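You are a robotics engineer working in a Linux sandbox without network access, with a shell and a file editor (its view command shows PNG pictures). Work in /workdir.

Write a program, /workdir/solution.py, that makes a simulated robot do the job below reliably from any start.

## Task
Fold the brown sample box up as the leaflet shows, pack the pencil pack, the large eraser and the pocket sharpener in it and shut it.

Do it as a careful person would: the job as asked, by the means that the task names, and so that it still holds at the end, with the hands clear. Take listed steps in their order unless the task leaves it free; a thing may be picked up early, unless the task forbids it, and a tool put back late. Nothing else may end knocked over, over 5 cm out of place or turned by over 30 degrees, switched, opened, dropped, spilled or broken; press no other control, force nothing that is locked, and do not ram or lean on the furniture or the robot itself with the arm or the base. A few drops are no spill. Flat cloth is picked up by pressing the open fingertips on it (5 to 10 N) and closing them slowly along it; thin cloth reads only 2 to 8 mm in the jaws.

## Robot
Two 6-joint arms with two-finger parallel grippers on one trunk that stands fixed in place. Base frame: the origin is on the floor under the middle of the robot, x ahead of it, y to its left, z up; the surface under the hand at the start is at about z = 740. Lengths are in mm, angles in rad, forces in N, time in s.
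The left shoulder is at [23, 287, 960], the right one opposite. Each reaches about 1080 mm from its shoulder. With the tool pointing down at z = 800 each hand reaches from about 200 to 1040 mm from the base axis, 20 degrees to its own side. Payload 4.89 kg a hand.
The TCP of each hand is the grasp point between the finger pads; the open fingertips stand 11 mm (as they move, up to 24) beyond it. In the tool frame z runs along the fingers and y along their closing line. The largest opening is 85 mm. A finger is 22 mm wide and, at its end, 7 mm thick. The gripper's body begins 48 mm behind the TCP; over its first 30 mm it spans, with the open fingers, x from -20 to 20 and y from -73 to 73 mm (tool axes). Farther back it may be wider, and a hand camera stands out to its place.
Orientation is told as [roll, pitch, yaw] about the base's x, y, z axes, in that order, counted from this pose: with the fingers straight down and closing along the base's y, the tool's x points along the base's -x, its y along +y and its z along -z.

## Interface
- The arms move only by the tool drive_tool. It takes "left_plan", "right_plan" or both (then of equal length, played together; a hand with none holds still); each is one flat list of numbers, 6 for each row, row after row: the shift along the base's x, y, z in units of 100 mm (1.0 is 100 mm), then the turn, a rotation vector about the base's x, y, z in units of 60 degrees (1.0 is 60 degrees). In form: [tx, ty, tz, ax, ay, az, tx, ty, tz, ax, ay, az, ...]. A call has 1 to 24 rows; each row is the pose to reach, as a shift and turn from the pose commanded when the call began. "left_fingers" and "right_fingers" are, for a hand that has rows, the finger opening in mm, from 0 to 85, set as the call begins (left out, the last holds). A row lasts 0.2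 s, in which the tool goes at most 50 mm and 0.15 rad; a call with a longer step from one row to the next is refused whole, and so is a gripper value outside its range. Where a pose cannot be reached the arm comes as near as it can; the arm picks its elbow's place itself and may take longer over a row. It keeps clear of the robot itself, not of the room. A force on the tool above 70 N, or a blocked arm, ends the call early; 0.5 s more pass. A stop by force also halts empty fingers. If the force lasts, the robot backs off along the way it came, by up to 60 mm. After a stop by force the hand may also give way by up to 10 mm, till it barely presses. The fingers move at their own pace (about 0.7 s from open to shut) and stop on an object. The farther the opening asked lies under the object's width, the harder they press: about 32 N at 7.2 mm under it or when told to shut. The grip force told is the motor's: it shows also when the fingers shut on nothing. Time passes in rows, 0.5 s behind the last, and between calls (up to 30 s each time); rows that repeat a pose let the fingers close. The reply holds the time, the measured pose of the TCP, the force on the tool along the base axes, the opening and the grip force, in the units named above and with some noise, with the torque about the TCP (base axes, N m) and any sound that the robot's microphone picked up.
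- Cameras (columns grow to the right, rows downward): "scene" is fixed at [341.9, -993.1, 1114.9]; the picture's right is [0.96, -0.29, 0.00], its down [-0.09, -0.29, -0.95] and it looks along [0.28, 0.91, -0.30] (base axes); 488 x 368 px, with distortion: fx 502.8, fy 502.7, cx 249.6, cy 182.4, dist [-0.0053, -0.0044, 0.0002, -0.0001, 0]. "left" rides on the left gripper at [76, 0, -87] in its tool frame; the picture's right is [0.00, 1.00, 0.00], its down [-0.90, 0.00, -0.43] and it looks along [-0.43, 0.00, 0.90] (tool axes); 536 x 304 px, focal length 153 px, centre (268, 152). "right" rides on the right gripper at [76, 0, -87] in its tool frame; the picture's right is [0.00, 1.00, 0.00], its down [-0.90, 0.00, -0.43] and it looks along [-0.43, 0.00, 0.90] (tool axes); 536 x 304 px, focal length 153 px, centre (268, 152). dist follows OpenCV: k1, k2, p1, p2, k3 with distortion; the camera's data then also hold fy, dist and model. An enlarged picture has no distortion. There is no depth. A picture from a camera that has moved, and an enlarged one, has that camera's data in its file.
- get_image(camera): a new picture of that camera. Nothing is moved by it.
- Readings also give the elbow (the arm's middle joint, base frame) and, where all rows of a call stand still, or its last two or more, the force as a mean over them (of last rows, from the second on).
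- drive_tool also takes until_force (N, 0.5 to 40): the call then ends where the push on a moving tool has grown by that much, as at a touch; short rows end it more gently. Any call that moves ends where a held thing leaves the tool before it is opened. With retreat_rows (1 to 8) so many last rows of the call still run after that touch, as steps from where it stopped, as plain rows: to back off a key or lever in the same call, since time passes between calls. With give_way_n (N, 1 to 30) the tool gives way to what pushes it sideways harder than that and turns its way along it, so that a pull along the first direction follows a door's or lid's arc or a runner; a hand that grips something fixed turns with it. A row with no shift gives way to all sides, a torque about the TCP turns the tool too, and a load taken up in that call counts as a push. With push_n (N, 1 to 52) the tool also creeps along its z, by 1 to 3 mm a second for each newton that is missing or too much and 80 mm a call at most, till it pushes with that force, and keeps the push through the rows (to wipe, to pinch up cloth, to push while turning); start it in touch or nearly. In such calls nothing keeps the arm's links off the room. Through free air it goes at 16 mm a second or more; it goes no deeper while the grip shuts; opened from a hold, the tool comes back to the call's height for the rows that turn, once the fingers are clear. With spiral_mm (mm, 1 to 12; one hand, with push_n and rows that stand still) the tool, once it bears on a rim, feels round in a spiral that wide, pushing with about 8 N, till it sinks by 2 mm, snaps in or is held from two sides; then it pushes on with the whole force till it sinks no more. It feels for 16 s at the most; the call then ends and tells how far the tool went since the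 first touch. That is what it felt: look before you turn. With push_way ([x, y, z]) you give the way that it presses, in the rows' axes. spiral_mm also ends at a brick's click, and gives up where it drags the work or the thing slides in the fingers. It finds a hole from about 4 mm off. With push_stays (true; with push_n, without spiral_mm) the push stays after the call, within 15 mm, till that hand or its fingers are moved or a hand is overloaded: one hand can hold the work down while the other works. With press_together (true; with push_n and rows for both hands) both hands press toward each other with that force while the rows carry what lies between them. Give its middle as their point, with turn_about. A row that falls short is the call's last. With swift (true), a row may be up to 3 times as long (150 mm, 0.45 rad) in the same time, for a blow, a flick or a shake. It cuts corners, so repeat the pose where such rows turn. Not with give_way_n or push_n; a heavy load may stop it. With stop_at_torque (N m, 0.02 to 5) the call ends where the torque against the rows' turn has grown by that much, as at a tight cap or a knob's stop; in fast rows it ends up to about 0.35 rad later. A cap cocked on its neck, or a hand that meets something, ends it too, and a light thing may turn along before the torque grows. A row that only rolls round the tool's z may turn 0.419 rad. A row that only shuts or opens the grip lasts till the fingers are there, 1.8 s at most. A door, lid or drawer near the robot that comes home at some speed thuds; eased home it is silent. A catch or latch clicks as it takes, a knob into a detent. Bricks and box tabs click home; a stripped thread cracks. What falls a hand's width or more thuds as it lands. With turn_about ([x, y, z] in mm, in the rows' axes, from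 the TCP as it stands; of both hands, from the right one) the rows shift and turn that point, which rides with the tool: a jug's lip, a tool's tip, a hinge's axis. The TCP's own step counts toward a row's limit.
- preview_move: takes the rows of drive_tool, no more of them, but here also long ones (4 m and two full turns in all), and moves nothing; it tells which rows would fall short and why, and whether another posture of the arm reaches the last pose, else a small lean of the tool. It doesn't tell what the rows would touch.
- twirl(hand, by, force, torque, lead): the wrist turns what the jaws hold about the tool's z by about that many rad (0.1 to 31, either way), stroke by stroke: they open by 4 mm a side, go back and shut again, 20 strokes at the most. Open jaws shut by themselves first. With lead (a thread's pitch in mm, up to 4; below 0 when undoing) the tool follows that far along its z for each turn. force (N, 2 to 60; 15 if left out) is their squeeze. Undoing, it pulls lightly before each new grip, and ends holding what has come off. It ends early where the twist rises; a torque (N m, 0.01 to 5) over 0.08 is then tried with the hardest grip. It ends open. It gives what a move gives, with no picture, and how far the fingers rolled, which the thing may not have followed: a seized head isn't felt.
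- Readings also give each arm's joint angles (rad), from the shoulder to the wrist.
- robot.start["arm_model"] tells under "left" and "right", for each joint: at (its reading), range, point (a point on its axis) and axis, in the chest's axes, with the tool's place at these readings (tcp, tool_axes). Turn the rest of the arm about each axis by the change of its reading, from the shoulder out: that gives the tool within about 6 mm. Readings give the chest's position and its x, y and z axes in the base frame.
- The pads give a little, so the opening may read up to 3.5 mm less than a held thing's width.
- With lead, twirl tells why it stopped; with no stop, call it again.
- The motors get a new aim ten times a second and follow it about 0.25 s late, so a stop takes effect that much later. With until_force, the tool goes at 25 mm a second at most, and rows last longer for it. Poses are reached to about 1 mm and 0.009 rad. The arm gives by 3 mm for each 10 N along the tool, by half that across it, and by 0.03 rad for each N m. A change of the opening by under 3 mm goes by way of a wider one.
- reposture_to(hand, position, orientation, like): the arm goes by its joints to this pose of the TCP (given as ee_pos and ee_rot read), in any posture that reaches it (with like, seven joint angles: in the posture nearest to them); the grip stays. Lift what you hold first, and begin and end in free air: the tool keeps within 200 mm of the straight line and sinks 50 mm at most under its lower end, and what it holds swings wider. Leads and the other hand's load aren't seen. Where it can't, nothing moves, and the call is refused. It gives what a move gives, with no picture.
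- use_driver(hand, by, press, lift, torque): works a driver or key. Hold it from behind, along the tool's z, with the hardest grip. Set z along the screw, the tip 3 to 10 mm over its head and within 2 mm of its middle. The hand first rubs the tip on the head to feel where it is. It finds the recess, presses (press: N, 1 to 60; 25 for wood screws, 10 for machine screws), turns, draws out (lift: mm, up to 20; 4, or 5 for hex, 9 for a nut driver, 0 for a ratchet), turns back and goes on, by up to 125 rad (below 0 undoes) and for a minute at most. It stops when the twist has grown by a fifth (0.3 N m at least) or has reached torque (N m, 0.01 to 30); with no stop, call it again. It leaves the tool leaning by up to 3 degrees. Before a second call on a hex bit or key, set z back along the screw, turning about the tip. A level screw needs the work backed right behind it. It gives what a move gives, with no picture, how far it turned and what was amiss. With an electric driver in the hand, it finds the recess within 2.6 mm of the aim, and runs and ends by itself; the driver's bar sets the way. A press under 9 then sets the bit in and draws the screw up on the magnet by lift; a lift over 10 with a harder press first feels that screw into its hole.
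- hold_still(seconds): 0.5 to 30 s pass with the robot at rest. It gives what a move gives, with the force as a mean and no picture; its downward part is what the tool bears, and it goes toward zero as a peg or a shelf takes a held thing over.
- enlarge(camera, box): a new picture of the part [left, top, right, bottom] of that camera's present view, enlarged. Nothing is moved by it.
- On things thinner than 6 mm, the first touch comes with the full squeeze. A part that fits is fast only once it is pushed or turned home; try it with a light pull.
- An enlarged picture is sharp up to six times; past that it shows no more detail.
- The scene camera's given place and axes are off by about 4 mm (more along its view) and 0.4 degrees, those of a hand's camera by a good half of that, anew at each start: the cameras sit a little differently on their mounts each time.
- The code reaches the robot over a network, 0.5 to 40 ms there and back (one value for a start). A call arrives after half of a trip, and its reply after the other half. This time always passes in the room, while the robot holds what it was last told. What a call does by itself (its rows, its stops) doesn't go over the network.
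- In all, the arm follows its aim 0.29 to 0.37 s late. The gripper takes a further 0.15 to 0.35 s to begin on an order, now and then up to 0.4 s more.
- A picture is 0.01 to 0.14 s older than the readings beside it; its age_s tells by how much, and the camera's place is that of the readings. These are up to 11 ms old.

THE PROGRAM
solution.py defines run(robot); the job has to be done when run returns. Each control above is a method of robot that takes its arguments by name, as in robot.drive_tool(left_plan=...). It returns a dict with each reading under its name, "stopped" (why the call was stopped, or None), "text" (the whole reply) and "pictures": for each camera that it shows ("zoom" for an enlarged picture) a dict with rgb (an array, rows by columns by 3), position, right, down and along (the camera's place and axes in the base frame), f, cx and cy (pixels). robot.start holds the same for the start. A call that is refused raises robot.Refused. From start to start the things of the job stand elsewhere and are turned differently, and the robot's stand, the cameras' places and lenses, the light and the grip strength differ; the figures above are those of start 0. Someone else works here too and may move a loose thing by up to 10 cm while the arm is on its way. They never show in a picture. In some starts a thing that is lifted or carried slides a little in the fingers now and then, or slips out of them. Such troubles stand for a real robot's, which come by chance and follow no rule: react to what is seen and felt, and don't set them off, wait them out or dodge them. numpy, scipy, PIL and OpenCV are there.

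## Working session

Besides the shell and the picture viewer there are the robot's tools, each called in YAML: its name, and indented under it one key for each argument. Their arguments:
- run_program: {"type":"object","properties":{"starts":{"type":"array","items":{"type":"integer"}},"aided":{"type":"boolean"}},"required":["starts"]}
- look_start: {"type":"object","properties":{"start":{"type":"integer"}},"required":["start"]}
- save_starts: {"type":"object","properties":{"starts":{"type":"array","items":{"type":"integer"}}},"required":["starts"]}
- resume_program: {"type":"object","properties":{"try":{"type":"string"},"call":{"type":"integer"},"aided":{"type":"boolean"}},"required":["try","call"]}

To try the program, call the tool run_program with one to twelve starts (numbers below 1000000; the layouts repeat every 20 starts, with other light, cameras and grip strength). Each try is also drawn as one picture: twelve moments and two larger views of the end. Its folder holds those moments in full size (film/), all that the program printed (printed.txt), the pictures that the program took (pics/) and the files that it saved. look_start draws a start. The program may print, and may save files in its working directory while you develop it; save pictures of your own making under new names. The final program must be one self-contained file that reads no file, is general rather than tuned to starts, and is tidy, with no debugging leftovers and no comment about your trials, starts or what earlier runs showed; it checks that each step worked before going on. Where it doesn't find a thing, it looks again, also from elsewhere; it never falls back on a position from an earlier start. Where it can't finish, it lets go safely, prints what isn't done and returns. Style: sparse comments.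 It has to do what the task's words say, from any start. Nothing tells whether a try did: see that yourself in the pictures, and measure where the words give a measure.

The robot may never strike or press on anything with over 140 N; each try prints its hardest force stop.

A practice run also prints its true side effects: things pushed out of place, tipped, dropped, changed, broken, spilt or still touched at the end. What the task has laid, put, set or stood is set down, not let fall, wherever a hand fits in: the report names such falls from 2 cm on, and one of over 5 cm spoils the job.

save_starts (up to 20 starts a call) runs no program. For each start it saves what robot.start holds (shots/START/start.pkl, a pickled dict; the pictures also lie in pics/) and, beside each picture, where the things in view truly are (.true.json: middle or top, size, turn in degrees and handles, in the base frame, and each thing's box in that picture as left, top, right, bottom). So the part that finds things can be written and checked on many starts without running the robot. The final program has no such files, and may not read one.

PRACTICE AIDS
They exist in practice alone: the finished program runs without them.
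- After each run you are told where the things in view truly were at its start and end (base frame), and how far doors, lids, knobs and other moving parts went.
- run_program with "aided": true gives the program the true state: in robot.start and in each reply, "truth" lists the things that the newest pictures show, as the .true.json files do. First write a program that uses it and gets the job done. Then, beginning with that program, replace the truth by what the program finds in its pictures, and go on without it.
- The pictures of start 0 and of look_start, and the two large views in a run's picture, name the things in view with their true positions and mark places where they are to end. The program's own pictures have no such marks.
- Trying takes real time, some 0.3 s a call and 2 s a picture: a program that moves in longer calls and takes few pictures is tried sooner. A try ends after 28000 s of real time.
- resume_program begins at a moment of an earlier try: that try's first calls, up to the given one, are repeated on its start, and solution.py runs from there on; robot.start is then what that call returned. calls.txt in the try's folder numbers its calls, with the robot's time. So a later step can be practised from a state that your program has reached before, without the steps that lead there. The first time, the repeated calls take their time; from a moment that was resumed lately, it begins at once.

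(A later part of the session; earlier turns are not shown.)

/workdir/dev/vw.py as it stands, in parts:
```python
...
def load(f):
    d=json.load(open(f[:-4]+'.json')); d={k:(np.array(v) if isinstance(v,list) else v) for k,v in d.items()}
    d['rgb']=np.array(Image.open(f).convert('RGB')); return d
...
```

```bash
cd /workdir; ls runs | tail -25 | tr '\n' ' '; echo; for r in 027 028 029 033 034 037 038; do d=$(ls -d runs/${r}* | head -1); echo "== $d"; cat $d/log.txt 2>/dev/null | sed "s| stops so.*||" | cut -c1-150; done | head -190
```

```text
024_start5 025_start5 026_start5 027_start5 028_start5 029_start5 030_start5 031_start5 032_start5 033_start5 034_start5 035_start5 036_start5 037_start5 038_start5 039_start0 039_start1 039_start15 039_start2 039_start3 039_start4 039_start6 039_start7 039_start8 039_start9 
== runs/027_start5
hold    #4  r(0.0,-13.5,3.9)F(-4.7,0.6,31.4) B582,-106,741/-2/0 
snap #5 B582,-106,741/-2/0 
table   #6  l(177.6,14.9,0.0)F(0.4,0.2,0.3) B582,-106,741/-2/0 rs=0
edge    #9  l(172.7,15.5,0.1)F(12.5,-0.8,0.8) B582,-106,741/-2/0 rs=0
arc     #10  l(152.2,16.1,39.9)F(9.6,0.2,5.8) B582,-106,741/-2/0 rs=56
over    #11  l(99.1,15.4,24.4)F(8.8,1.4,9.2) B582,-106,741/-2/0 rbe=-9 rfe=-9 rs=140
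free    #13  l(148.2,15.0,75.3)F(-0.3,-0.4,-0.7) B582,-106,741/-2/0 rbe=-6 rfe=-6 rs=84
table   #16  l(-177.8,14.3,0.3)F(0.5,0.1,-0.2) B582,-106,741/-2/0 ls=0 rbe=-6 rfe=-6 rs=84
edge    #21  l(-171.1,14.6,-0.6)F(-14.5,0.6,3.2) B584,-106,741/-2/0 ls=-0 rbe=-6 rfe=-6 rs=84
arc     #22  l(-149.9,14.4,38.3)F(-8.4,0.8,6.3) B584,-106,741/-2/0 ls=56 rbe=-6 rfe=-6 rs=84
over    #23  l(-98.6,15.1,21.3)F(-11.3,3.7,14.2) B584,-106,741/-2/0 lbe=-13 lfe=-13 ls=142 rbe=-6 rfe=-6 rs=84
free    #25  l(-146.1,14.5,74.0)F(0.3,0.6,-0.1) B585,-106,741/-2/0 lbe=-11 lfe=-11 ls=85 rbe=-6 rfe=-6 rs=84
ear     #27  l(-90.2,47.5,17.6)F(1.1,0.4,-0.1) B585,-106,741/-2/0 lbe=158 lfe=-11 ls=81 rbe=-6 rfe=-6 rs=84
free    #29  l(-82.1,98.4,74.7)F(-0.2,0.5,-0.7) B584,-106,741/-2/0 lbe=92 lfe=-11 ls=80 rfe=-6 rs=84
ear     #31  l(89.2,47.5,17.6)F(-0.1,0.3,0.7) B584,-106,741/-2/0 lbe=92 lfe=-11 ls=80 rbe=157 rfe=-6 rs=79
free    #33  l(82.5,98.7,75.9)F(0.3,-0.1,-0.6) B584,-106,741/-2/0 lbe=92 lfe=-11 ls=80 rbe=91 rfe=-6 rs=79
hold    #41  l(-0.5,36.4,3.8)F(-1.6,1.4,22.3) B584,-107,741/-2/0 lbe=92 lfe=-11 ls=80 rbe=91 rfe=-6 rs=79
ear     #42  r(-90.3,-46.6,18.6)F(0.8,-0.5,-0.1) B584,-107,741/-2/0 lbe=92 lfe=160 ls=80 rbe=91 rfe=-6 rs=79
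free    #44  r(-83.6,-100.8,73.8)F(-0.5,0.2,-0.2) B584,-107,741/-2/0 lbe=92 lfe=93 ls=80 rbe=91 rfe=-6 rs=79
side    #45  r(-125.7,-38.9,24.3)F(0.7,-0.6,-0.3) B584,-107,741/-2/0 fw=0 iw=-0 lbe=92 lfe=93 ls=90 rbe=91 rfe=-6 rs=79 wt=-0
side    #46  r(-149.4,-150.6,81.7)F(0.0,-0.1,-0.2) B584,-107,741/-2/0 fw=0 iw=-0 lbe=92 lfe=93 ls=86 rbe=91 rfe=-6 rs=79 wt=-0
ear     #48  r(89.4,-47.9,17.8)F(-0.3,-0.4,0.3) B584,-107,741/-2/0 lbe=92 lfe=93 ls=86 rbe=91 rfe=157 rs=81
free    #50  r(82.7,-99.1,75.4)F(-0.6,-0.0,-0.1) B584,-107,741/-2/0 lbe=92 lfe=93 ls=86 rbe=91 rfe=91 rs=79
side    #51  r(126.6,-39.8,25.1)F(5.7,0.2,1.0) B584,-107,741/-2/0 fw=-0 iw=0 lbe=92 lfe=93 ls=86 rbe=91 rfe=91 rs=92 wt=0
side    #52  r(150.2,-148.7,79.7)F(0.3,0.2,0.2) B584,-107,741/-2/0 fw=-0 iw=0 lbe=92 lfe=93 ls=86 rbe=91 rfe=91 rs=84 wt=0
hold    #61  l(-0.6,-137.3,6.6)F(-3.6,2.3,30.8) B584,-107,741/-2/0 fw=-0 iw=0 lbe=92 lfe=93 ls=86 rbe=91 rfe=91 rs=84 wt=1
table   #62  r(0.7,-196.4,-0.2)F(-0.9,1.7,2.1) B584,-107,741/-2/0 iw=0 lbe=92 lfe=93 ls=86 rbe=91 rfe=91 rs=84 wt=1
edge    #65  r(0.4,-193.5,0.0)F(0.2,-14.9,2.1) B584,-107,741/-2/0 iw=-0 lbe=92 lfe=93 ls=86 rbe=91 rfe=91 rs=84 wt=1
arc     #66  r(0.9,-174.3,37.1)F(-1.9,-12.2,9.7) B584,-106,741/-2/0 iw=44 lbe=92 lfe=93 ls=86 rbe=91 rfe=91 rs=84 wt=11
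rel     #67  r(0.6,-200.2,3.7)F(-0.2,-0.1,-0.2) B584,-106,741/-2/0 fw=-0 iw=19 lbe=92 lfe=93 ls=86 rbe=91 rfe=91 rs=84 wt=2
hold    #72  l(1.3,54.5,5.1)F(-4.4,0.6,20.9) B584,-107,741/-2/0 iw=19 lbe=92 lfe=93 ls=86 rbe=91 rfe=91 rs=84 wt=1
0,3,25  #73  r(0.1,-189.9,8.3)F(-0.2,-9.8,1.7) B585,-106,741/-2/0 fw=-0 iw=23 lbe=92 lfe=93 ls=86 rbe=91 rfe=91 rs=84 wt=1
0,8,36  #74  r(0.5,-182.7,20.6)F(0.6,-7.1,2.1) B585,-106,741/-2/0 fw=-0 iw=34 lbe=92 lfe=93 ls=86 rbe=91 rfe=91 rs=84 wt=7
10,11,42 #75  r(0.1,-169.4,38.3)F(0.0,-6.4,1.7) B585,-106,741/-2/0 fw=7 iw=43 lbe=92 lfe=93 ls=86 rbe=91 rfe=91 rs=84 wt=12
24,12,44 #76  r(0.0,-151.1,55.1)F(0.4,-3.8,0.1) B585,-106,741/-2/0 fw=19 iw=49 lbe=92 lfe=93 ls=86 rbe=91 rfe=91 rs=84 wt=13
34,12,44 #77  r(0.2,-138.9,64.6)F(0.5,-3.6,0.7) B585,-106,741/-2/0 fw=29 iw=50 lbe=92 lfe=93 ls=86 rbe=91 rfe=91 rs=84 wt=13
50,12,42 #78  r(0.2,-119.9,79.4)F(1.2,-2.9,-0.2) B585,-106,741/-2/0 fw=52 iw=41 lbe=92 lfe=93 ls=86 rbe=91 rfe=91 rs=84 wt=9
68,12,42 #79  r(-0.5,-92.2,87.3)F(0.4,-1.5,0.7) B585,-106,741/-2/0 fw=73 iw=37 lbe=92 lfe=93 ls=86 rbe=91 rfe=91 rs=84 wt=8
84,11,42 #80  r(-0.0,-67.7,85.6)F(0.1,-2.5,1.2) B585,-106,741/-2/0 fw=89 iw=37 lbe=92 lfe=93 ls=86 rbe=91 rfe=91 rs=84 wt=7
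86,11,60 #81  r(0.5,-59.6,75.4)F(1.1,-0.6,4.9) B585,-106,741/-2/0 fw=91 iw=50 lbe=92 lfe=93 ls=86 rbe=91 rfe=92 rs=84 wt=12
84,11,80 #82  r(0.6,-59.2,66.5)F(-0.7,0.9,6.6) B585,-106,741/-2/0 fw=90 iw=67 lbe=92 lfe=93 ls=86 rbe=91 rfe=91 rs=84 wt=13
83,12,98 #83  r(-0.3,-59.8,55.3)F(1.7,-0.1,5.3) B585,-106,741/-2/0 fw=89 iw=92 lbe=92 lfe=93 ls=86 rbe=91 rfe=91 rs=84 wt=13
85,22,105 #84  r(0.3,-59.8,44.3)F(-1.5,-0.2,4.0) B585,-106,741/-2/0 fw=90 iw=112 lbe=92 lfe=93 ls=86 rbe=91 rfe=91 rs=84 wt=12
87,38,102 #85  r(1.0,-52.2,33.8)F(1.2,1.0,12.6) B585,-106,741/-2/0 fw=90 iw=120 lbe=92 lfe=91 ls=86 rbe=91 rfe=90 rs=84 wt=12
88,50,102 #86  r(1.1,-48.5,26.1)F(1.5,6.4,15.6) B585,-106,741/-2/0 fw=90 iw=121 lbe=92 lfe=90 ls=86 rbe=91 rfe=90 rs=85 wt=19
89,58,103 #87  r(1.3,-48.0,18.2)F(1.4,8.8,14.6) B585,-106,741/-2/0 fw=90 iw=121 lbe=92 lfe=90 ls=86 rbe=91 rfe=90 rs=86 wt=30
snap #88 B585,-106,741/-2/0 fw=90 iw=121 lbe=92 lfe=90 ls=86 rbe=91 rfe=90 rs=86 wt=30
-65     #89  r(0.6,-52.1,13.6)F(2.2,6.1,3.3) B585,-106,741/-2/0 fw=90 iw=124 lbe=92 lfe=90 ls=87 rbe=91 rfe=90 rs=87 wt=35
-68     #90  r(0.4,-54.4,12.3)F(1.5,7.9,0.4) B585,-107,741/-2/0 fw=90 iw=125 lbe=92 lfe=90 ls=87 rbe=91 rfe=90 rs=87 wt=38
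-71     #91  r(0.2,-57.6,11.5)F(2.2,7.5,-0.9) B585,-107,741/-2/0 fw=90 iw=125 lbe=92 lfe=90 ls=87 rbe=91 rfe=90 rs=87 wt=42
-74     #92  r(-0.5,-60.7,11.0)F(1.4,8.0,-2.3) B585,-108,741/-3/0 fw=90 iw=124 lbe=92 lfe=90 ls=88 rbe=91 rfe=90 rs=88 wt=46
-77     #93  r(-0.4,-63.2,11.2)F(-0.0,9.4,-3.4) B585,-108,742/-3/0 fw=91 iw=124 lbe=92 lfe=90 ls=88 rbe=91 rfe=90 rs=88 wt=50
-80     #94  r(-0.5,-65.6,11.5)F(-0.4,8.8,-4.4) B585,-109,742/-3/1 bw=1 fw=91 iw=123 lbe=92 lfe=90 ls=88 rbe=91 rfe=90 rs=88 wt=55
-83     #95  r(-0.4,-66.8,11.4)F(-0.5,12.8,-4.1) B585,-109,743/-3/1 bw=1 fw=91 iw=122 lbe=92 lfe=90 ls=88 rbe=91 rfe=90 rs=88 wt=57
-86     #96  r(-1.1,-68.4,11.7)F(0.8,16.8,-3.2) B584,-111,743/-3/1 bw=1 fw=91 iw=122 lbe=92 lfe=90 ls=88 rbe=91 rfe=90 rs=88 wt=58
== runs/028_start5
in      #1  l(0.8,54.0,5.1)F(-0.5,-6.9,17.3) r(0.4,-63.4,11.3)F(0.9,9.6,3.1) B585,-109,741/-3/0 fw=91 iw=123 lbe=92 lfe=90 ls=88 rbe=91 rfe=90 rs=88 w
in      #2  l(0.8,54.0,5.1)F(-0.7,-7.6,18.8) r(0.4,-63.6,11.1)F(-0.6,9.0,5.3) B585,-109,741/-3/0 fw=91 iw=121 lbe=92 lfe=90 ls=88 rbe=91 rfe=90 rs=88 
down    #3  l(0.8,54.0,5.1)F(-0.0,-7.5,17.6) r(1.0,-63.7,6.6)F(0.9,9.6,5.0) B585,-109,741/-3/0 fw=91 iw=121 lbe=92 lfe=90 ls=88 rbe=91 rfe=90 rs=88 wt
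floor   #6  l(0.8,54.0,5.1)F(1.1,-7.1,18.4) r(1.2,-63.6,3.5)F(-5.6,6.4,22.6) B585,-109,741/-3/0 fw=91 iw=120 lbe=92 lfe=90 ls=88 rbe=91 rfe=90 rs=88 w
free    #7  l(-1.2,58.1,65.5)F(0.7,0.0,-0.3) r(1.3,-63.7,3.5)F(-6.1,5.9,22.5) B585,-109,741/-3/0 fw=91 iw=120 lbe=92 lfe=90 ls=88 rbe=91 rfe=90 rs=88 
above   #8  l(-86.4,-74.9,55.2)F(0.9,0.1,-0.5) r(1.3,-63.8,3.5)F(-5.4,6.6,22.9) B585,-109,741/-3/0 fw=91 iw=120 lbe=92 lfe=90 ls=88 rbe=91 rfe=90 rs=8
z56     #9  l(-86.2,-75.3,54.6)F(-0.4,1.1,5.4) r(1.5,-63.8,3.4)F(-4.9,5.6,22.9) B585,-109,741/-3/0 fw=91 iw=120 lbe=92 lfe=90 ls=88 rbe=91 rfe=90 rs=8
z54     #10  l(-86.2,-75.3,54.3)F(-3.2,1.1,8.2) r(1.5,-63.9,3.4)F(-4.8,4.7,23.0) B585,-109,741/-3/0 fw=91 iw=120 lbe=92 lfe=90 ls=88 rbe=91 rfe=90 rs=
z52     #11  l(-86.0,-75.4,53.9)F(-2.4,1.7,12.2) r(1.5,-64.0,3.4)F(-4.0,5.1,22.3) B585,-109,741/-3/0 fw=91 iw=120 lbe=92 lfe=90 ls=88 rbe=91 rfe=90 rs
z50     #12  l(-85.9,-75.3,53.7)F(-2.4,2.2,17.4) r(1.6,-64.0,3.4)F(-3.8,3.7,23.2) B585,-109,741/-3/0 fw=90 iw=119 lbe=92 lfe=90 ls=88 rbe=91 rfe=90 rs
z48     #13  l(-85.9,-75.4,53.6)F(-2.4,5.1,20.8) r(1.7,-64.0,3.4)F(-3.5,4.8,22.9) B585,-109,741/-3/0 fw=90 iw=119 lbe=92 lfe=90 ls=88 rbe=91 rfe=90 rs
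z46     #14  l(-85.8,-75.6,53.5)F(-2.0,5.8,23.2) r(1.7,-64.0,3.4)F(-3.3,4.3,22.3) B585,-109,741/-3/0 fw=90 iw=118 lbe=92 lfe=90 ls=88 rbe=91 rfe=90 rs
z44     #15  l(-85.9,-75.8,53.2)F(-3.8,4.8,26.1) r(1.8,-64.1,3.4)F(-2.4,4.4,21.8) B585,-109,741/-3/0 fw=90 iw=116 lbe=92 lfe=90 ls=88 rbe=91 rfe=90 rs
z42     #16  l(-85.5,-75.5,52.5)F(-1.8,4.3,28.6) r(1.8,-64.1,3.4)F(-2.7,3.8,21.6) B585,-109,741/-3/0 fw=90 iw=112 lbe=92 lfe=90 ls=88 rbe=91 rfe=90 rs
z40     #17  l(-85.6,-75.3,51.7)F(-2.5,1.5,32.3) r(1.8,-64.2,3.4)F(-3.0,4.2,21.3) B585,-109,741/-3/0 fw=90 iw=104 lbe=92 lfe=90 ls=89 rbe=91 rfe=90 rs
up      #18  l(-86.0,-75.1,64.0)F(0.2,0.3,0.3) r(1.9,-64.4,3.5)F(-4.0,4.0,22.7) B585,-109,741/-3/0 fw=90 iw=104 lbe=92 lfe=90 ls=89 rbe=91 rfe=90 rs=8
free    #19  l(-85.6,-75.2,64.1)F(-0.5,0.7,0.0) r(0.9,-202.1,120.3)F(0.3,0.8,0.0) B583,-139,742/-3/0 fw=52 iw=73 lbe=92 lfe=88 ls=86 rbe=90 rfe=88 rs=
snap #20 B583,-139,742/-3/0 fw=52 iw=73 lbe=92 lfe=88 ls=86 rbe=90 rfe=88 rs=84 wt=39
== runs/029_start5
z0      #1  l(-86.5,-74.6,51.2)F(-3.9,3.2,34.9) r(0.7,-63.4,3.1)F(-2.3,3.6,21.1) B585,-109,741/-3/0 fw=90 iw=100 lbe=92 lfe=90 ls=89 rbe=91 rs=89 wt=8
z1      #2 STOP l(-86.6,-71.7,41.9)F(-1.7,2.9,5.0) r(1.7,-63.6,3.8)F(-1.0,-1.0,4.6) B585,-111,742/-2/0 fw=90 iw=99 lbe=92 lfe=90 ls=89 rbe=91 rs=89 wt
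z2      #3  l(-86.5,-72.0,41.9)F(0.5,-0.2,5.0) r(1.9,-64.4,4.0)F(-0.3,-0.4,2.6) B585,-111,741/-2/0 fw=90 iw=99 lbe=92 lfe=90 ls=89 rbe=91 rs=89 wt=80
z3      #4  l(-86.5,-72.2,41.8)F(-0.5,2.5,11.0) r(1.9,-64.4,4.0)F(0.8,-0.8,1.9) B585,-111,741/-2/0 fw=90 iw=99 lbe=92 lfe=90 ls=89 rbe=91 rs=89 wt=80
z4      #5  l(-86.5,-72.2,41.8)F(-2.0,3.3,14.9) r(1.9,-64.4,4.0)F(0.7,0.2,2.7) B585,-111,742/-2/0 fw=90 iw=99 lbe=92 lfe=90 ls=89 rbe=91 rs=89 wt=80
z5      #6  l(-86.5,-72.4,41.7)F(-2.3,3.4,19.7) r(1.9,-64.4,4.0)F(1.0,-0.8,2.2) B585,-111,742/-2/0 fw=90 iw=99 lbe=92 lfe=90 ls=89 rbe=91 rs=89 wt=80
z6      #7  l(-86.5,-72.5,41.6)F(-2.2,2.9,23.0) r(1.8,-64.4,4.1)F(1.1,-1.1,2.3) B585,-112,742/-2/0 fw=90 iw=99 lbe=92 lfe=90 ls=89 rbe=91 rs=89 wt=80
z7      #8  l(-86.5,-72.7,41.4)F(-2.9,4.7,26.6) r(1.8,-64.3,4.1)F(1.3,-1.3,3.5) B585,-112,742/-2/0 fw=90 iw=99 lbe=92 lfe=90 ls=89 rbe=91 rs=89 wt=82
up      #9  l(-84.9,-73.9,68.4)F(-0.3,-0.5,0.4) r(1.7,-64.3,3.9)F(-1.3,0.8,3.2) B585,-112,741/-2/0 fw=90 iw=98 lbe=92 lfe=90 ls=89 rbe=91 rs=89 wt=81
up      #10  l(-127.0,-11.8,97.9)F(0.1,0.1,-0.1) r(1.7,-64.3,3.9)F(-0.9,-0.2,2.8) B585,-112,741/-2/0 fw=90 iw=98 lbe=92 lfe=90 ls=89 rbe=91 rs=89 wt=8
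free    #11  l(-126.9,-11.8,97.8)F(-0.1,-0.6,-0.1) r(0.6,-201.5,127.3)F(0.0,-0.3,-0.4) B585,-112,741/-2/0 fw=90 iw=98 lbe=92 lfe=90 ls=89 rbe=91 rs=89
snap #12 B585,-112,741/-2/0 fw=90 iw=98 lbe=92 ls=89 rbe=91 rs=89 wt=81
== runs/033_start5
hold    #7  l(0.5,112.7,5.8)F(-3.7,0.6,30.6) B585,-112,741/-2/0 bw=-0 fw=90 iw=98 lbe=92 ls=89 lid=0 rbe=91 rs=89 wt=81
edge    #11  r(0.4,-95.4,4.9)F(-0.8,-9.4,2.7) B585,-112,742/-2/1 bw=0 fw=91 iw=98 lbe=92 ls=89 lid=1 rbe=90 rs=89 wt=81
a4      #12  r(0.3,-92.9,15.4)F(1.5,-2.6,-0.2) B585,-111,747/-2/4 bw=4 fw=90 iw=98 lbe=92 ls=89 lid=1 rbe=90 rs=89 wt=81
a10     #13  r(0.1,-90.4,32.2)F(1.2,-7.2,-0.6) B585,-110,756/-2/10 bw=10 fw=90 iw=98 lbe=92 ls=89 lid=1 rbe=90 rs=89 wt=81
a18     #14  r(-0.1,-84.8,54.2)F(1.4,-7.5,1.2) B585,-108,767/-2/18 bw=18 fw=90 iw=98 lbe=91 ls=89 lid=1 rbe=90 rs=89 wt=81
a28     #15  r(0.1,-73.1,80.6)F(1.8,-5.0,1.5) B586,-102,780/-2/28 bw=28 fw=90 iw=98 lbe=91 ls=89 lid=1 rbe=90 rs=89 wt=81
a38     #16  r(-0.1,-56.2,105.7)F(0.7,-5.5,2.2) B586,-94,792/-2/39 bw=38 fw=90 iw=98 lbe=91 ls=89 lid=1 rbe=90 rs=89 wt=81
up38    #17  r(0.0,-61.0,99.9)F(-1.6,-4.8,2.3) B586,-96,789/-2/36 bw=36 fw=90 iw=98 lbe=91 ls=89 lid=1 rbe=90 rs=89 wt=81
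up38    #18  r(1.0,-67.7,88.0)F(-3.9,-26.5,15.4) B586,-99,784/-2/31 bw=31 fw=90 iw=98 lbe=91 ls=89 lid=1 rbe=90 rs=89 wt=81
up50    #19  r(1.3,-43.7,117.5)F(-3.5,-26.6,24.4) B587,-87,798/-2/44 bw=44 fw=90 iw=98 lbe=91 ls=89 lid=1 rbe=90 rs=89 wt=81
up60    #20  r(1.2,-19.0,137.4)F(-5.9,-22.5,31.6) B587,-75,808/-2/55 bw=56 fw=90 iw=98 lbe=91 ls=89 lid=1 rbe=90 rs=89 wt=81
up70    #21  r(1.0,10.2,152.9)F(-4.5,-15.6,33.7) B588,-61,816/-2/67 bw=67 fw=90 iw=98 lbe=91 ls=89 lid=1 rbe=90 rs=89 wt=81
up80    #22  r(0.9,40.6,161.7)F(-4.9,-8.6,39.4) B588,-46,821/-2/78 bw=78 fw=90 iw=98 lbe=91 ls=89 lid=1 rbe=90 rs=89 wt=81
up86    #23  r(0.8,60.0,164.5)F(-4.2,-5.0,39.2) B589,-36,823/-2/85 bw=85 fw=90 iw=98 lbe=91 ls=89 lid=1 rbe=90 rs=89 wt=81
up89    #24  r(0.7,69.6,165.0)F(-3.1,-1.1,39.6) B589,-31,823/-2/88 bw=88 fw=90 iw=98 lbe=91 ls=89 lid=1 rbe=90 rs=89 wt=81
held    #25  r(0.8,69.6,165.0)F(-4.0,-1.4,39.8) B589,-31,823/-2/88 bw=88 fw=90 iw=98 lbe=91 ls=89 lid=1 rbe=90 rs=89 wt=81
back    #27  r(-1.3,-101.5,50.0)F(-1.1,0.2,-0.2) B587,-106,768/-2/19 bw=19 fw=90 iw=98 lbe=91 ls=89 lid=1 rbe=90 rs=89 wt=81
rock0   #30  l(0.7,112.9,7.9)F(-0.0,0.2,0.0) B587,-107,765/-2/17 bw=19 fw=90 iw=98 lbe=91 ls=89 lid=-0 rbe=90 rs=89 wt=81
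rock10  #31  l(0.8,111.8,14.6)F(0.8,0.1,0.2) B586,-110,752/-2/8 bw=19 fw=90 lbe=91 ls=89 lid=-0 rbe=90 rs=89 wt=81
rock20  #32  l(0.6,110.7,20.4)F(-1.0,0.6,-0.4) B586,-111,747/-2/4 bw=19 fw=90 lbe=91 ls=89 lid=-1 rbe=90 rs=89 wt=81
== runs/034_start5
hold    #10  r(-1.4,190.7,4.5)F(-5.5,-1.7,31.9) B587,-105,771/-2/21 bw=21 iw=98 lbe=91 ls=89 lid=0 rbe=90 rs=89 wt=81
table   #12  l(164.3,227.6,0.0)F(-1.1,-1.5,3.0) B587,-105,771/-2/21 bw=21 iw=98 lbe=91 ls=89 rbe=90 rlw=0 rs=89 wt=81
edge    #15  l(158.9,228.1,0.2)F(13.6,-0.3,-0.8) B587,-105,771/-2/21 bw=21 iw=98 lbe=91 ls=89 rbe=90 rlw=0 rs=89 wt=81
arc     #16  l(140.8,228.1,30.8)F(7.9,0.4,3.6) B587,-105,771/-2/21 bw=21 iw=98 lbe=91 ls=89 rbe=90 rlw=59 rs=89 wt=81
over    #17  l(96.6,228.1,14.7)F(3.1,1.7,3.4) B587,-105,771/-2/21 bw=21 iw=98 lbe=91 ls=89 rbe=90 rlw=152 rs=89 wt=81
free    #19  l(143.3,227.9,75.6)F(-0.1,0.8,0.1) B587,-105,771/-2/21 bw=21 iw=98 lbe=91 ls=89 rbe=90 rlw=90 rs=89 wt=81
table   #23  l(-166.5,229.3,-0.5)F(-0.8,0.4,0.8) B587,-105,771/-2/21 bw=21 iw=98 lbe=91 llw=0 ls=89 rbe=90 rlw=90 rs=89 wt=81
edge    #26  l(-161.8,228.9,-1.2)F(-15.3,1.2,5.6) B587,-105,771/-2/21 bw=21 iw=98 lbe=91 llw=0 ls=89 rbe=90 rlw=90 rs=89 wt=81
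arc     #27  l(-143.5,229.0,31.6)F(-11.7,2.6,8.6) B587,-105,771/-2/21 bw=21 iw=98 lbe=91 llw=56 ls=89 rbe=90 rlw=90 rs=89 wt=81
over    #28  l(-95.9,227.8,14.1)F(-3.1,-0.0,2.4) B587,-105,771/-2/21 bw=21 iw=98 lbe=91 llw=156 ls=89 rbe=90 rlw=90 rs=89 wt=81
free    #30  l(-142.3,227.5,74.5)F(0.3,-0.1,0.0) B587,-105,771/-2/21 bw=21 iw=98 lbe=90 llw=92 ls=89 rbe=90 rlw=90 rs=89 wt=81
table   #33  l(-0.4,338.2,0.1)F(-0.2,-1.1,-0.4) B587,-105,771/-2/21 bw=21 iw=98 lbe=90 llw=92 ls=89 lf=0 rbe=90 rlw=90 rs=89 wt=81
edge    #37  l(-0.3,333.7,0.0)F(0.7,17.1,4.6) B587,-105,771/-2/21 bw=21 iw=98 lbe=90 llw=92 ls=89 lf=0 rbe=90 rlw=90 rs=89 wt=81
arc     #38  l(-0.5,316.2,33.2)F(-1.5,14.7,11.6) B587,-105,771/-2/21 bw=21 iw=98 lbe=90 llw=92 ls=89 lf=56 rbe=90 rlw=90 rs=89 wt=81
over    #39  l(-0.2,269.3,6.4)F(-1.6,3.2,3.8) B587,-105,771/-2/21 bw=21 iw=98 lbe=90 llw=92 ls=89 lf=170 rbe=90 rlw=90 rs=89 wt=81
free    #41  l(0.1,316.6,75.9)F(-0.2,-0.6,0.5) B587,-105,771/-2/21 bw=21 iw=98 lbe=90 llw=92 ls=89 lf=101 rbe=90 rlw=90 rs=89 wt=81
end     #46  l(0.7,380.1,90.2)F(0.2,-0.2,0.6) r(-1.9,52.7,151.8)F(0.6,-0.4,0.6) B587,-111,741/-2/0 bw=22 fw=90 iw=98 lbe=90 llw=92 ls=89 lf=101 rbe=90
== runs/037_start5
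table   #3  l(-0.6,339.1,0.0)F(-1.0,0.5,2.2) B587,-105,771/-2/21 bw=21 iw=98 lbe=90 llw=91 ls=89 lf=0 rbe=90 rlw=90 rs=89 wt=81
edge    #6  l(-0.4,333.7,0.0)F(-2.3,15.9,5.8) B587,-105,771/-2/21 bw=21 iw=98 lbe=90 llw=91 ls=89 lf=0 rbe=90 rlw=90 rs=89 wt=81
arc     #7  l(-0.3,317.6,32.4)F(-2.8,14.4,11.9) B587,-105,771/-2/21 bw=21 iw=98 lbe=90 llw=91 ls=89 lf=54 rbe=90 rlw=90 rs=89 wt=81
over    #8  l(-0.8,290.2,28.4)F(-0.9,4.5,-1.2) B587,-105,771/-2/21 bw=21 iw=98 lbe=90 llw=91 ls=89 lf=100 rbe=90 rlw=90 rs=89 wt=81
free    #10  l(1.0,317.2,77.1)F(0.4,0.2,0.5) B587,-105,771/-2/21 bw=21 iw=98 lbe=90 llw=91 ls=89 lf=56 rbe=90 rlw=90 rs=89 wt=81
end     #15  l(1.8,381.1,90.1)F(0.0,-0.1,0.4) r(-3.1,51.5,145.5)F(0.5,-0.7,0.1) B586,-112,741/-2/0 bw=22 fw=90 iw=98 lbe=90 lfe=90 ls=89 lf=56 rbe=90 
hold    #20  r(-0.8,-75.0,52.7)F(-0.9,0.5,15.5) B586,-112,741/-2/0 bw=22 fw=90 iw=98 lbe=90 lfe=90 ls=89 lid=-0 lf=56 rbe=90 rs=89 wt=81
b70     #22  l(-0.1,157.0,170.2)F(0.1,0.9,-1.0) B586,-112,743/-2/1 bw=66 fw=90 iw=98 lfe=90 llw=91 ls=89 lid=4 lf=56 rlw=90 rs=89 wt=81
l0      #23  l(0.5,123.4,162.9)F(-1.0,0.1,0.0) B586,-112,742/-2/0 bw=76 fw=90 iw=98 lfe=90 llw=91 ls=89 lid=6 lf=56 rlw=90 rs=89 wt=81
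l2      #24  l(0.5,94.8,145.4)F(0.7,1.0,0.5) B586,-112,742/-2/0 bw=85 fw=90 iw=98 lfe=90 llw=91 ls=89 lid=6 lf=56 rlw=90 rs=89 wt=81
l10     #25  l(-0.2,83.1,115.4)F(-0.3,1.5,1.9) B586,-112,742/-2/0 bw=90 fw=90 iw=98 lbe=90 lfe=90 llw=91 lid=8 lf=56 rbe=90 rlw=90 wt=81
l20     #26  l(0.2,78.6,93.9)F(1.2,3.3,3.9) B586,-112,741/-2/0 bw=91 fw=90 iw=98 lbe=90 lfe=90 llw=91 lid=16 lf=56 rbe=90 rlw=90 wt=81
l30     #27  l(0.6,78.4,79.1)F(0.1,3.8,3.5) B586,-112,741/-2/0 bw=91 fw=90 iw=98 lbe=91 lfe=90 llw=91 lid=24 lf=56 rbe=91 rlw=90 wt=81
l42     #28  l(0.6,74.5,74.4)F(-0.2,2.5,6.5) B586,-112,741/-2/0 bw=91 fw=90 iw=98 lbe=91 lfe=90 llw=91 lid=35 lf=56 rbe=91 rlw=90 wt=81
Roff    #29  l(0.5,73.6,72.1)F(-0.1,-0.9,0.0) r(-0.8,-120.9,53.3)F(0.3,0.9,0.8) B583,-244,741/-2/0 bw=51 fw=90 iw=98 lbe=91 lfe=90 ls=89 lid=14 lf=56 
l50     #31  l(-0.3,70.1,70.2)F(0.2,0.2,2.0) B581,-283,741/-2/0 bw=46 fw=90 iw=98 lbe=91 llw=91 ls=89 lid=14 lf=56 rbe=90 rlw=90 rs=89 wt=81
l58     #32  l(0.6,66.9,66.6)F(0.5,-0.7,0.3) B581,-290,741/-2/0 bw=46 fw=90 iw=98 lbe=91 llw=91 ls=89 lid=13 lf=56 rbe=90 rlw=90 rs=89 wt=81
l64     #33  l(0.7,64.9,64.6)F(0.3,0.8,1.7) B581,-293,741/-2/0 bw=46 fw=90 iw=98 lbe=91 llw=91 ls=89 lid=13 lf=56 rbe=90 rlw=90 rs=89 wt=81
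l69     #34  l(-0.2,64.2,61.5)F(-0.0,0.8,0.5) B580,-296,741/-2/0 bw=45 fw=90 iw=98 lbe=91 llw=91 ls=89 lid=13 lf=56 rbe=90 rlw=90 rs=89 wt=81
y-90    #35  l(-0.1,64.1,61.6)F(-0.2,-0.0,0.4) r(-1.0,-101.1,53.7)F(0.3,0.0,-0.1) B580,-296,741/-2/0 bw=45 fw=90 iw=98 lbe=91 llw=91 ls=89 lid=13 lf=5
y-80    #36  l(-0.1,64.1,61.6)F(-0.6,0.3,-0.4) r(-0.1,-90.6,53.9)F(0.0,-0.1,0.7) B580,-296,741/-2/0 bw=45 fw=90 iw=98 lbe=91 llw=91 ls=89 lid=13 lf=56
y-74    #37  l(-0.1,64.1,61.6)F(0.5,0.7,0.7) r(-0.2,-85.2,53.7)F(-0.2,-0.3,0.3) B580,-296,741/-2/0 bw=45 fw=90 iw=98 lbe=91 llw=91 ls=89 lid=13 lf=56 
y-70    #38  l(-0.1,64.1,61.6)F(-0.4,-0.4,-0.3) r(0.4,-81.0,53.7)F(-0.1,0.2,1.0) B580,-296,741/-2/0 bw=45 fw=90 iw=98 lbe=91 llw=91 ls=89 lid=13 lf=56
l72     #40  l(-0.2,63.2,59.4)F(0.0,0.0,-0.1) r(0.3,-81.0,53.7)F(0.5,0.2,0.8) B580,-298,741/-2/0 bw=45 iw=98 lbe=91 llw=91 ls=89 lid=13 lf=56 rbe=90 r
l75     #41  l(-0.3,62.0,57.7)F(0.6,0.5,1.7) r(0.3,-81.0,53.7)F(-0.3,0.3,-0.8) B579,-299,741/-2/0 bw=45 iw=98 lbe=91 llw=91 ls=89 lid=13 lf=56 rbe=90 
l78     #42  l(-0.1,62.3,53.8)F(-0.3,0.1,1.6) r(0.3,-81.0,53.7)F(-0.1,0.2,-0.5) B579,-305,741/-2/0 bw=43 iw=98 lbe=91 llw=91 ls=89 lid=13 lf=56 rbe=90
l80     #43  l(0.2,60.9,51.9)F(0.5,1.2,1.6) r(0.3,-81.0,53.7)F(0.5,0.1,-0.4) B578,-308,741/-2/0 bw=43 iw=98 lbe=91 llw=91 ls=89 lid=13 lf=56 rbe=90 rl
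== runs/038_start5
hold    #6  r(1.9,-75.1,54.2)F(-2.9,0.7,16.1) B586,-112,741/-2/0 bw=22 fw=90 iw=98 lbe=90 ls=89 lid=-0 lf=56 rbe=90 rlw=90 rs=89 wt=81
b70     #8  l(-0.7,156.8,170.1)F(0.7,-0.4,0.0) B586,-112,743/-2/1 bw=66 fw=90 iw=98 llw=91 ls=89 lid=4 lf=56 rbe=90 rlw=90 rs=89 wt=81
l0      #9  l(-0.4,123.4,163.2)F(-0.2,0.3,-0.4) r(2.0,-75.5,53.9)F(-2.6,0.9,15.9) B586,-112,742/-2/0 bw=76 fw=90 iw=98 lbe=90 llw=91 ls=89 lid=6 lf=56
l2      #10  l(-0.3,95.1,145.5)F(-0.4,1.2,0.7) r(2.0,-75.4,53.9)F(-3.3,0.7,15.8) B586,-112,742/-2/0 bw=85 fw=90 iw=98 lbe=90 llw=91 ls=89 lid=6 lf=56 
l10     #11  l(0.4,78.0,134.5)F(-0.1,1.4,0.8) r(2.1,-75.4,53.9)F(-2.6,0.0,15.4) B587,-112,742/-2/0 bw=90 fw=90 iw=98 llw=91 ls=89 lid=9 lf=56 rbe=90 r
l20     #12  l(0.3,66.0,121.5)F(0.8,2.4,1.5) r(2.1,-75.3,53.9)F(-2.0,-0.1,15.7) B587,-112,742/-2/0 bw=90 fw=90 iw=98 lbe=90 llw=91 lid=19 lf=56 rbe=90
l32     #13  l(-0.5,56.9,106.8)F(-0.8,1.6,2.9) r(2.1,-75.3,53.9)F(-2.3,1.4,16.7) B587,-112,741/-2/0 bw=90 fw=90 iw=98 lbe=90 llw=91 lid=31 lf=56 rbe=9
l45     #14  l(0.0,51.7,92.2)F(0.4,0.6,2.3) r(2.1,-75.3,54.0)F(-0.5,1.0,16.0) B587,-112,741/-2/0 bw=90 fw=90 iw=98 lbe=90 llw=91 lid=43 lf=56 rbe=90 r
l55     #15  l(-0.1,52.3,78.8)F(1.0,0.9,3.7) r(2.2,-75.3,54.0)F(-1.9,0.4,16.4) B587,-112,741/-2/0 bw=90 fw=90 iw=98 lbe=90 llw=91 ls=89 lid=54 lf=56 r
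l65     #16  l(0.3,54.2,69.5)F(-0.7,1.6,3.4) r(2.2,-75.3,54.0)F(-0.9,0.6,15.9) B587,-112,741/-2/0 bw=90 fw=90 iw=98 lbe=90 llw=91 lid=63 lf=56 rbe=90 
Roff    #17  l(0.6,54.5,68.7)F(0.1,-0.6,3.1) r(1.0,-114.1,81.9)F(-0.1,0.4,-0.1) B587,-112,741/-2/0 bw=90 fw=90 iw=98 lbe=90 llw=91 ls=89 lid=64 lf=56 
y-92    #19  l(0.6,54.5,68.6)F(0.1,0.2,3.1) r(0.4,-103.1,72.7)F(0.3,-0.3,0.3) B587,-112,741/-2/0 bw=90 fw=90 iw=98 lbe=90 llw=91 ls=89 lid=64 lf=56 rb
y-85    #20  l(0.6,54.9,68.8)F(-0.2,1.6,3.5) r(0.6,-97.1,65.6)F(-0.0,-1.6,0.5) B587,-112,741/-2/0 bw=90 fw=90 iw=98 lbe=90 llw=91 ls=89 lid=64 lf=70 r
y-77    #21  l(0.3,55.5,69.5)F(-0.5,1.8,3.9) r(-0.3,-88.0,60.7)F(-0.4,-2.7,-0.5) B587,-112,741/-2/0 bw=90 fw=90 iw=98 lbe=90 llw=91 ls=89 lid=64 lf=85
y-70    #22  l(0.3,55.7,69.6)F(0.4,2.1,3.9) r(-0.1,-81.3,56.9)F(-1.2,-4.3,-0.2) B587,-112,741/-2/0 bw=90 fw=90 iw=98 lbe=90 llw=91 ls=89 lid=64 lf=96 
l69     #24  l(0.5,54.6,68.7)F(-3.1,5.3,10.9) r(-0.3,-81.6,56.6)F(0.8,-3.7,0.3) B587,-112,741/-2/0 bw=90 fw=90 iw=98 lbe=90 llw=91 ls=89 lid=63 lf=97 
l73     #25  l(0.9,52.8,63.5)F(-2.2,1.8,8.3) r(-0.2,-81.5,56.8)F(1.1,-2.2,0.3) B587,-112,741/-2/0 bw=90 fw=90 iw=98 lbe=90 llw=91 ls=89 lid=71 lf=101 
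l76     #26  l(0.7,52.1,60.4)F(1.1,3.4,9.4) r(-0.2,-81.7,56.7)F(-0.2,-4.5,0.2) B587,-112,741/-2/0 bw=90 fw=90 iw=98 lbe=90 llw=91 ls=89 lid=76 lf=100 
l79     #27  l(0.7,52.0,59.1)F(0.6,3.0,9.3) r(-0.2,-81.9,56.5)F(-0.0,-4.5,0.0) B587,-112,741/-2/0 bw=90 fw=90 iw=98 lbe=90 llw=91 ls=89 lid=77 lf=99 r
Raway   #29  l(0.1,51.6,56.4)F(0.9,1.5,3.7) r(-0.4,-131.3,70.7)F(-0.5,-0.2,-0.2) B586,-112,741/-2/0 bw=89 fw=90 iw=98 lbe=90 llw=91 ls=89 lid=83 lf=94
l83     #30  l(-0.1,51.0,53.6)F(-1.8,1.5,5.3) B586,-113,741/-2/0 bw=89 fw=90 iw=98 lbe=90 llw=91 ls=89 lid=87 lf=92 rbe=90 rlw=90 wt=81
l87     #31  l(-0.2,50.6,51.5)F(-0.1,-0.0,4.3) B586,-113,741/-2/0 bw=89 fw=90 iw=98 lbe=90 llw=91 ls=89 lid=90 lf=90 rbe=90 rlw=90 wt=81
l90     #32  l(0.0,50.4,50.6)F(-1.0,0.5,8.0) B586,-113,741/-2/0 bw=89 fw=90 iw=99 lbe=90 llw=91 ls=89 lid=91 lf=89 rbe=90 rlw=90 wt=80
l90     #33  l(0.4,50.4,49.6)F(-3.2,1.0,13.7) B586,-113,741/-2/0 bw=89 fw=90 iw=99 lbe=90 llw=91 ls=90 lid=94 lf=86 rbe=90 rlw=90 wt=80
rel     #34  l(-0.2,50.7,68.9)F(0.6,-0.1,-1.0) B586,-113,741/-2/0 bw=89 fw=90 iw=99 lbe=90 llw=91 ls=90 lid=94 lf=86 rbe=90 rlw=90 wt=80
end     #36  l(-0.4,210.4,150.9)F(-0.1,0.5,-0.4) B586,-113,741/-2/0 bw=89 fw=90 iw=99 lbe=90 llw=91 ls=90 lid=94 lf=86 rlw=90 rs=90 wt=80
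```

View /workdir/start0/pics/000_scene.png

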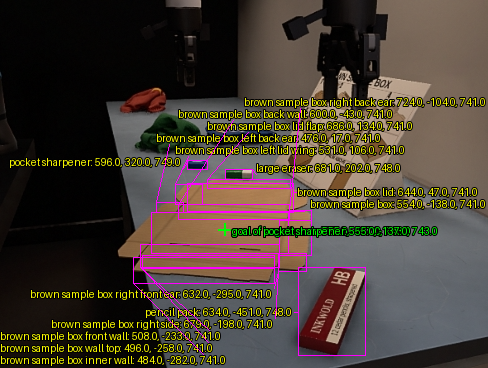

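```bash
cd /workdir; python3 - <<'E'
import pickle,numpy as np,cv2
from PIL import Image
o,T=pickle.load(open('runs/039_start3/looks.pkl','rb'))
for t in T: print({k:v for k,v in t.items() if k not in('box','handles')}) if ('lid'==t['name'][-3:] or 'box ' not in t['name']) else None
print(o[0][2].keys(), o[0][2]['f'],o[0][2]['cx'])
s=pickle.load(open('shots/3/start.pkl','rb')); print([k for k in s.keys()]); print({k:(v if k!='rgb' else v.shape) for k,v in s['pictures']['left'].items()}); print({k:(v if k!='rgb' else v.shape) for k,v in s['pictures']['scene'].items()})
ims=[x[2]['rgb'] for x in o[:4]]+[s['pictures']['left']['rgb'],s['pictures']['right']['rgb']]
W=np.vstack([np.hstack(ims[i:i+2]) for i in (0,2,4)])
Image.fromarray(W).save('view/v.png')
E
```

```text
{'name': 'brown sample box', 'centre': [484.0, 117.0, 741.0], 'size': [228.0, 163.0, 3.0], 'yaw': -1.0, 'tilt': 0, 'foot_top_z': [740.0, 743.0]}
{'name': 'pencil pack', 'centre': [521.0, -281.0, 748.0], 'size': [195.0, 47.0, 17.0], 'yaw': -64.0, 'tilt': 0, 'foot_top_z': [740.0, 757.0]}
{'name': 'large eraser', 'centre': [353.0, 507.0, 748.0], 'size': [68.0, 31.0, 17.0], 'yaw': -98.0, 'tilt': 0, 'foot_top_z': [740.0, 757.0]}
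{'name': 'pocket sharpener', 'centre': [422.0, 539.0, 749.0], 'size': [48.0, 32.0, 18.0], 'yaw': 161.0, 'tilt': 0, 'foot_top_z': [740.0, 758.0]}
{'name': 'leaflet', 'centre': [790.0, 59.0, 873.0], 'size': [420.0, 193.0, 265.0], 'yaw': -93.0, 'tilt': 0, 'foot_top_z': [740.0, 1005.0]}
{'name': 'green t-shirt', 'centre': [459.0, 743.0, 773.0], 'corners': [[352.0, 761.0, 744.0], [422.0, 653.0, 743.0], [560.0, 741.0, 778.0], [420.0, 847.0, 743.0]], 'top_z': 846.0}
dict_keys(['position', 'right', 'down', 'along', 'f', 'cx', 'cy', 'age_s', 'rgb']) 152.6 268.0
['stopped', 'text', 'time', 'left_ee_pos', 'left_ee_rot', 'left_force', 'left_wrist_torque', 'left_grip_width', 'left_grip_force', 'left_joint angles', 'left_elbow', 'right_ee_pos', 'right_ee_rot', 'right_force', 'right_wrist_torque', 'right_grip_width', 'right_grip_force', 'right_joint angles', 'right_elbow', 'chest position', 'chest axes', 'pictures', 'arm_model']
{'position': array([ 413.3,  514.4, 1133.2]), 'right': array([ 2.e-04,  1.e+00, -6.e-04]), 'down': array([9.025e-01, 1.000e-04, 4.307e-01]), 'along': array([ 4.307e-01, -7.000e-04, -9.025e-01]), 'f': 152.6, 'cx': 268.0, 'cy': 152.0, 'age_s': 0.036, 'rgb': (304, 536, 3)}
{'position': array([ 158.4, -631.1, 1525.5]), 'right': array([ 0.8631, -0.5051,  0.    ]), 'down': array([-0.3688, -0.6303, -0.6831]), 'along': array([ 0.345 ,  0.5896, -0.7303]), 'f': 502.8, 'cx': 249.6, 'cy': 182.4, 'fy': 502.7, 'dist': array([-0.0053, -0.0044,  0.0002, -0.0001,  0.    ]), 'model': 'radial', 'age_s': 0.117, 'rgb': (368, 488, 3)}
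```

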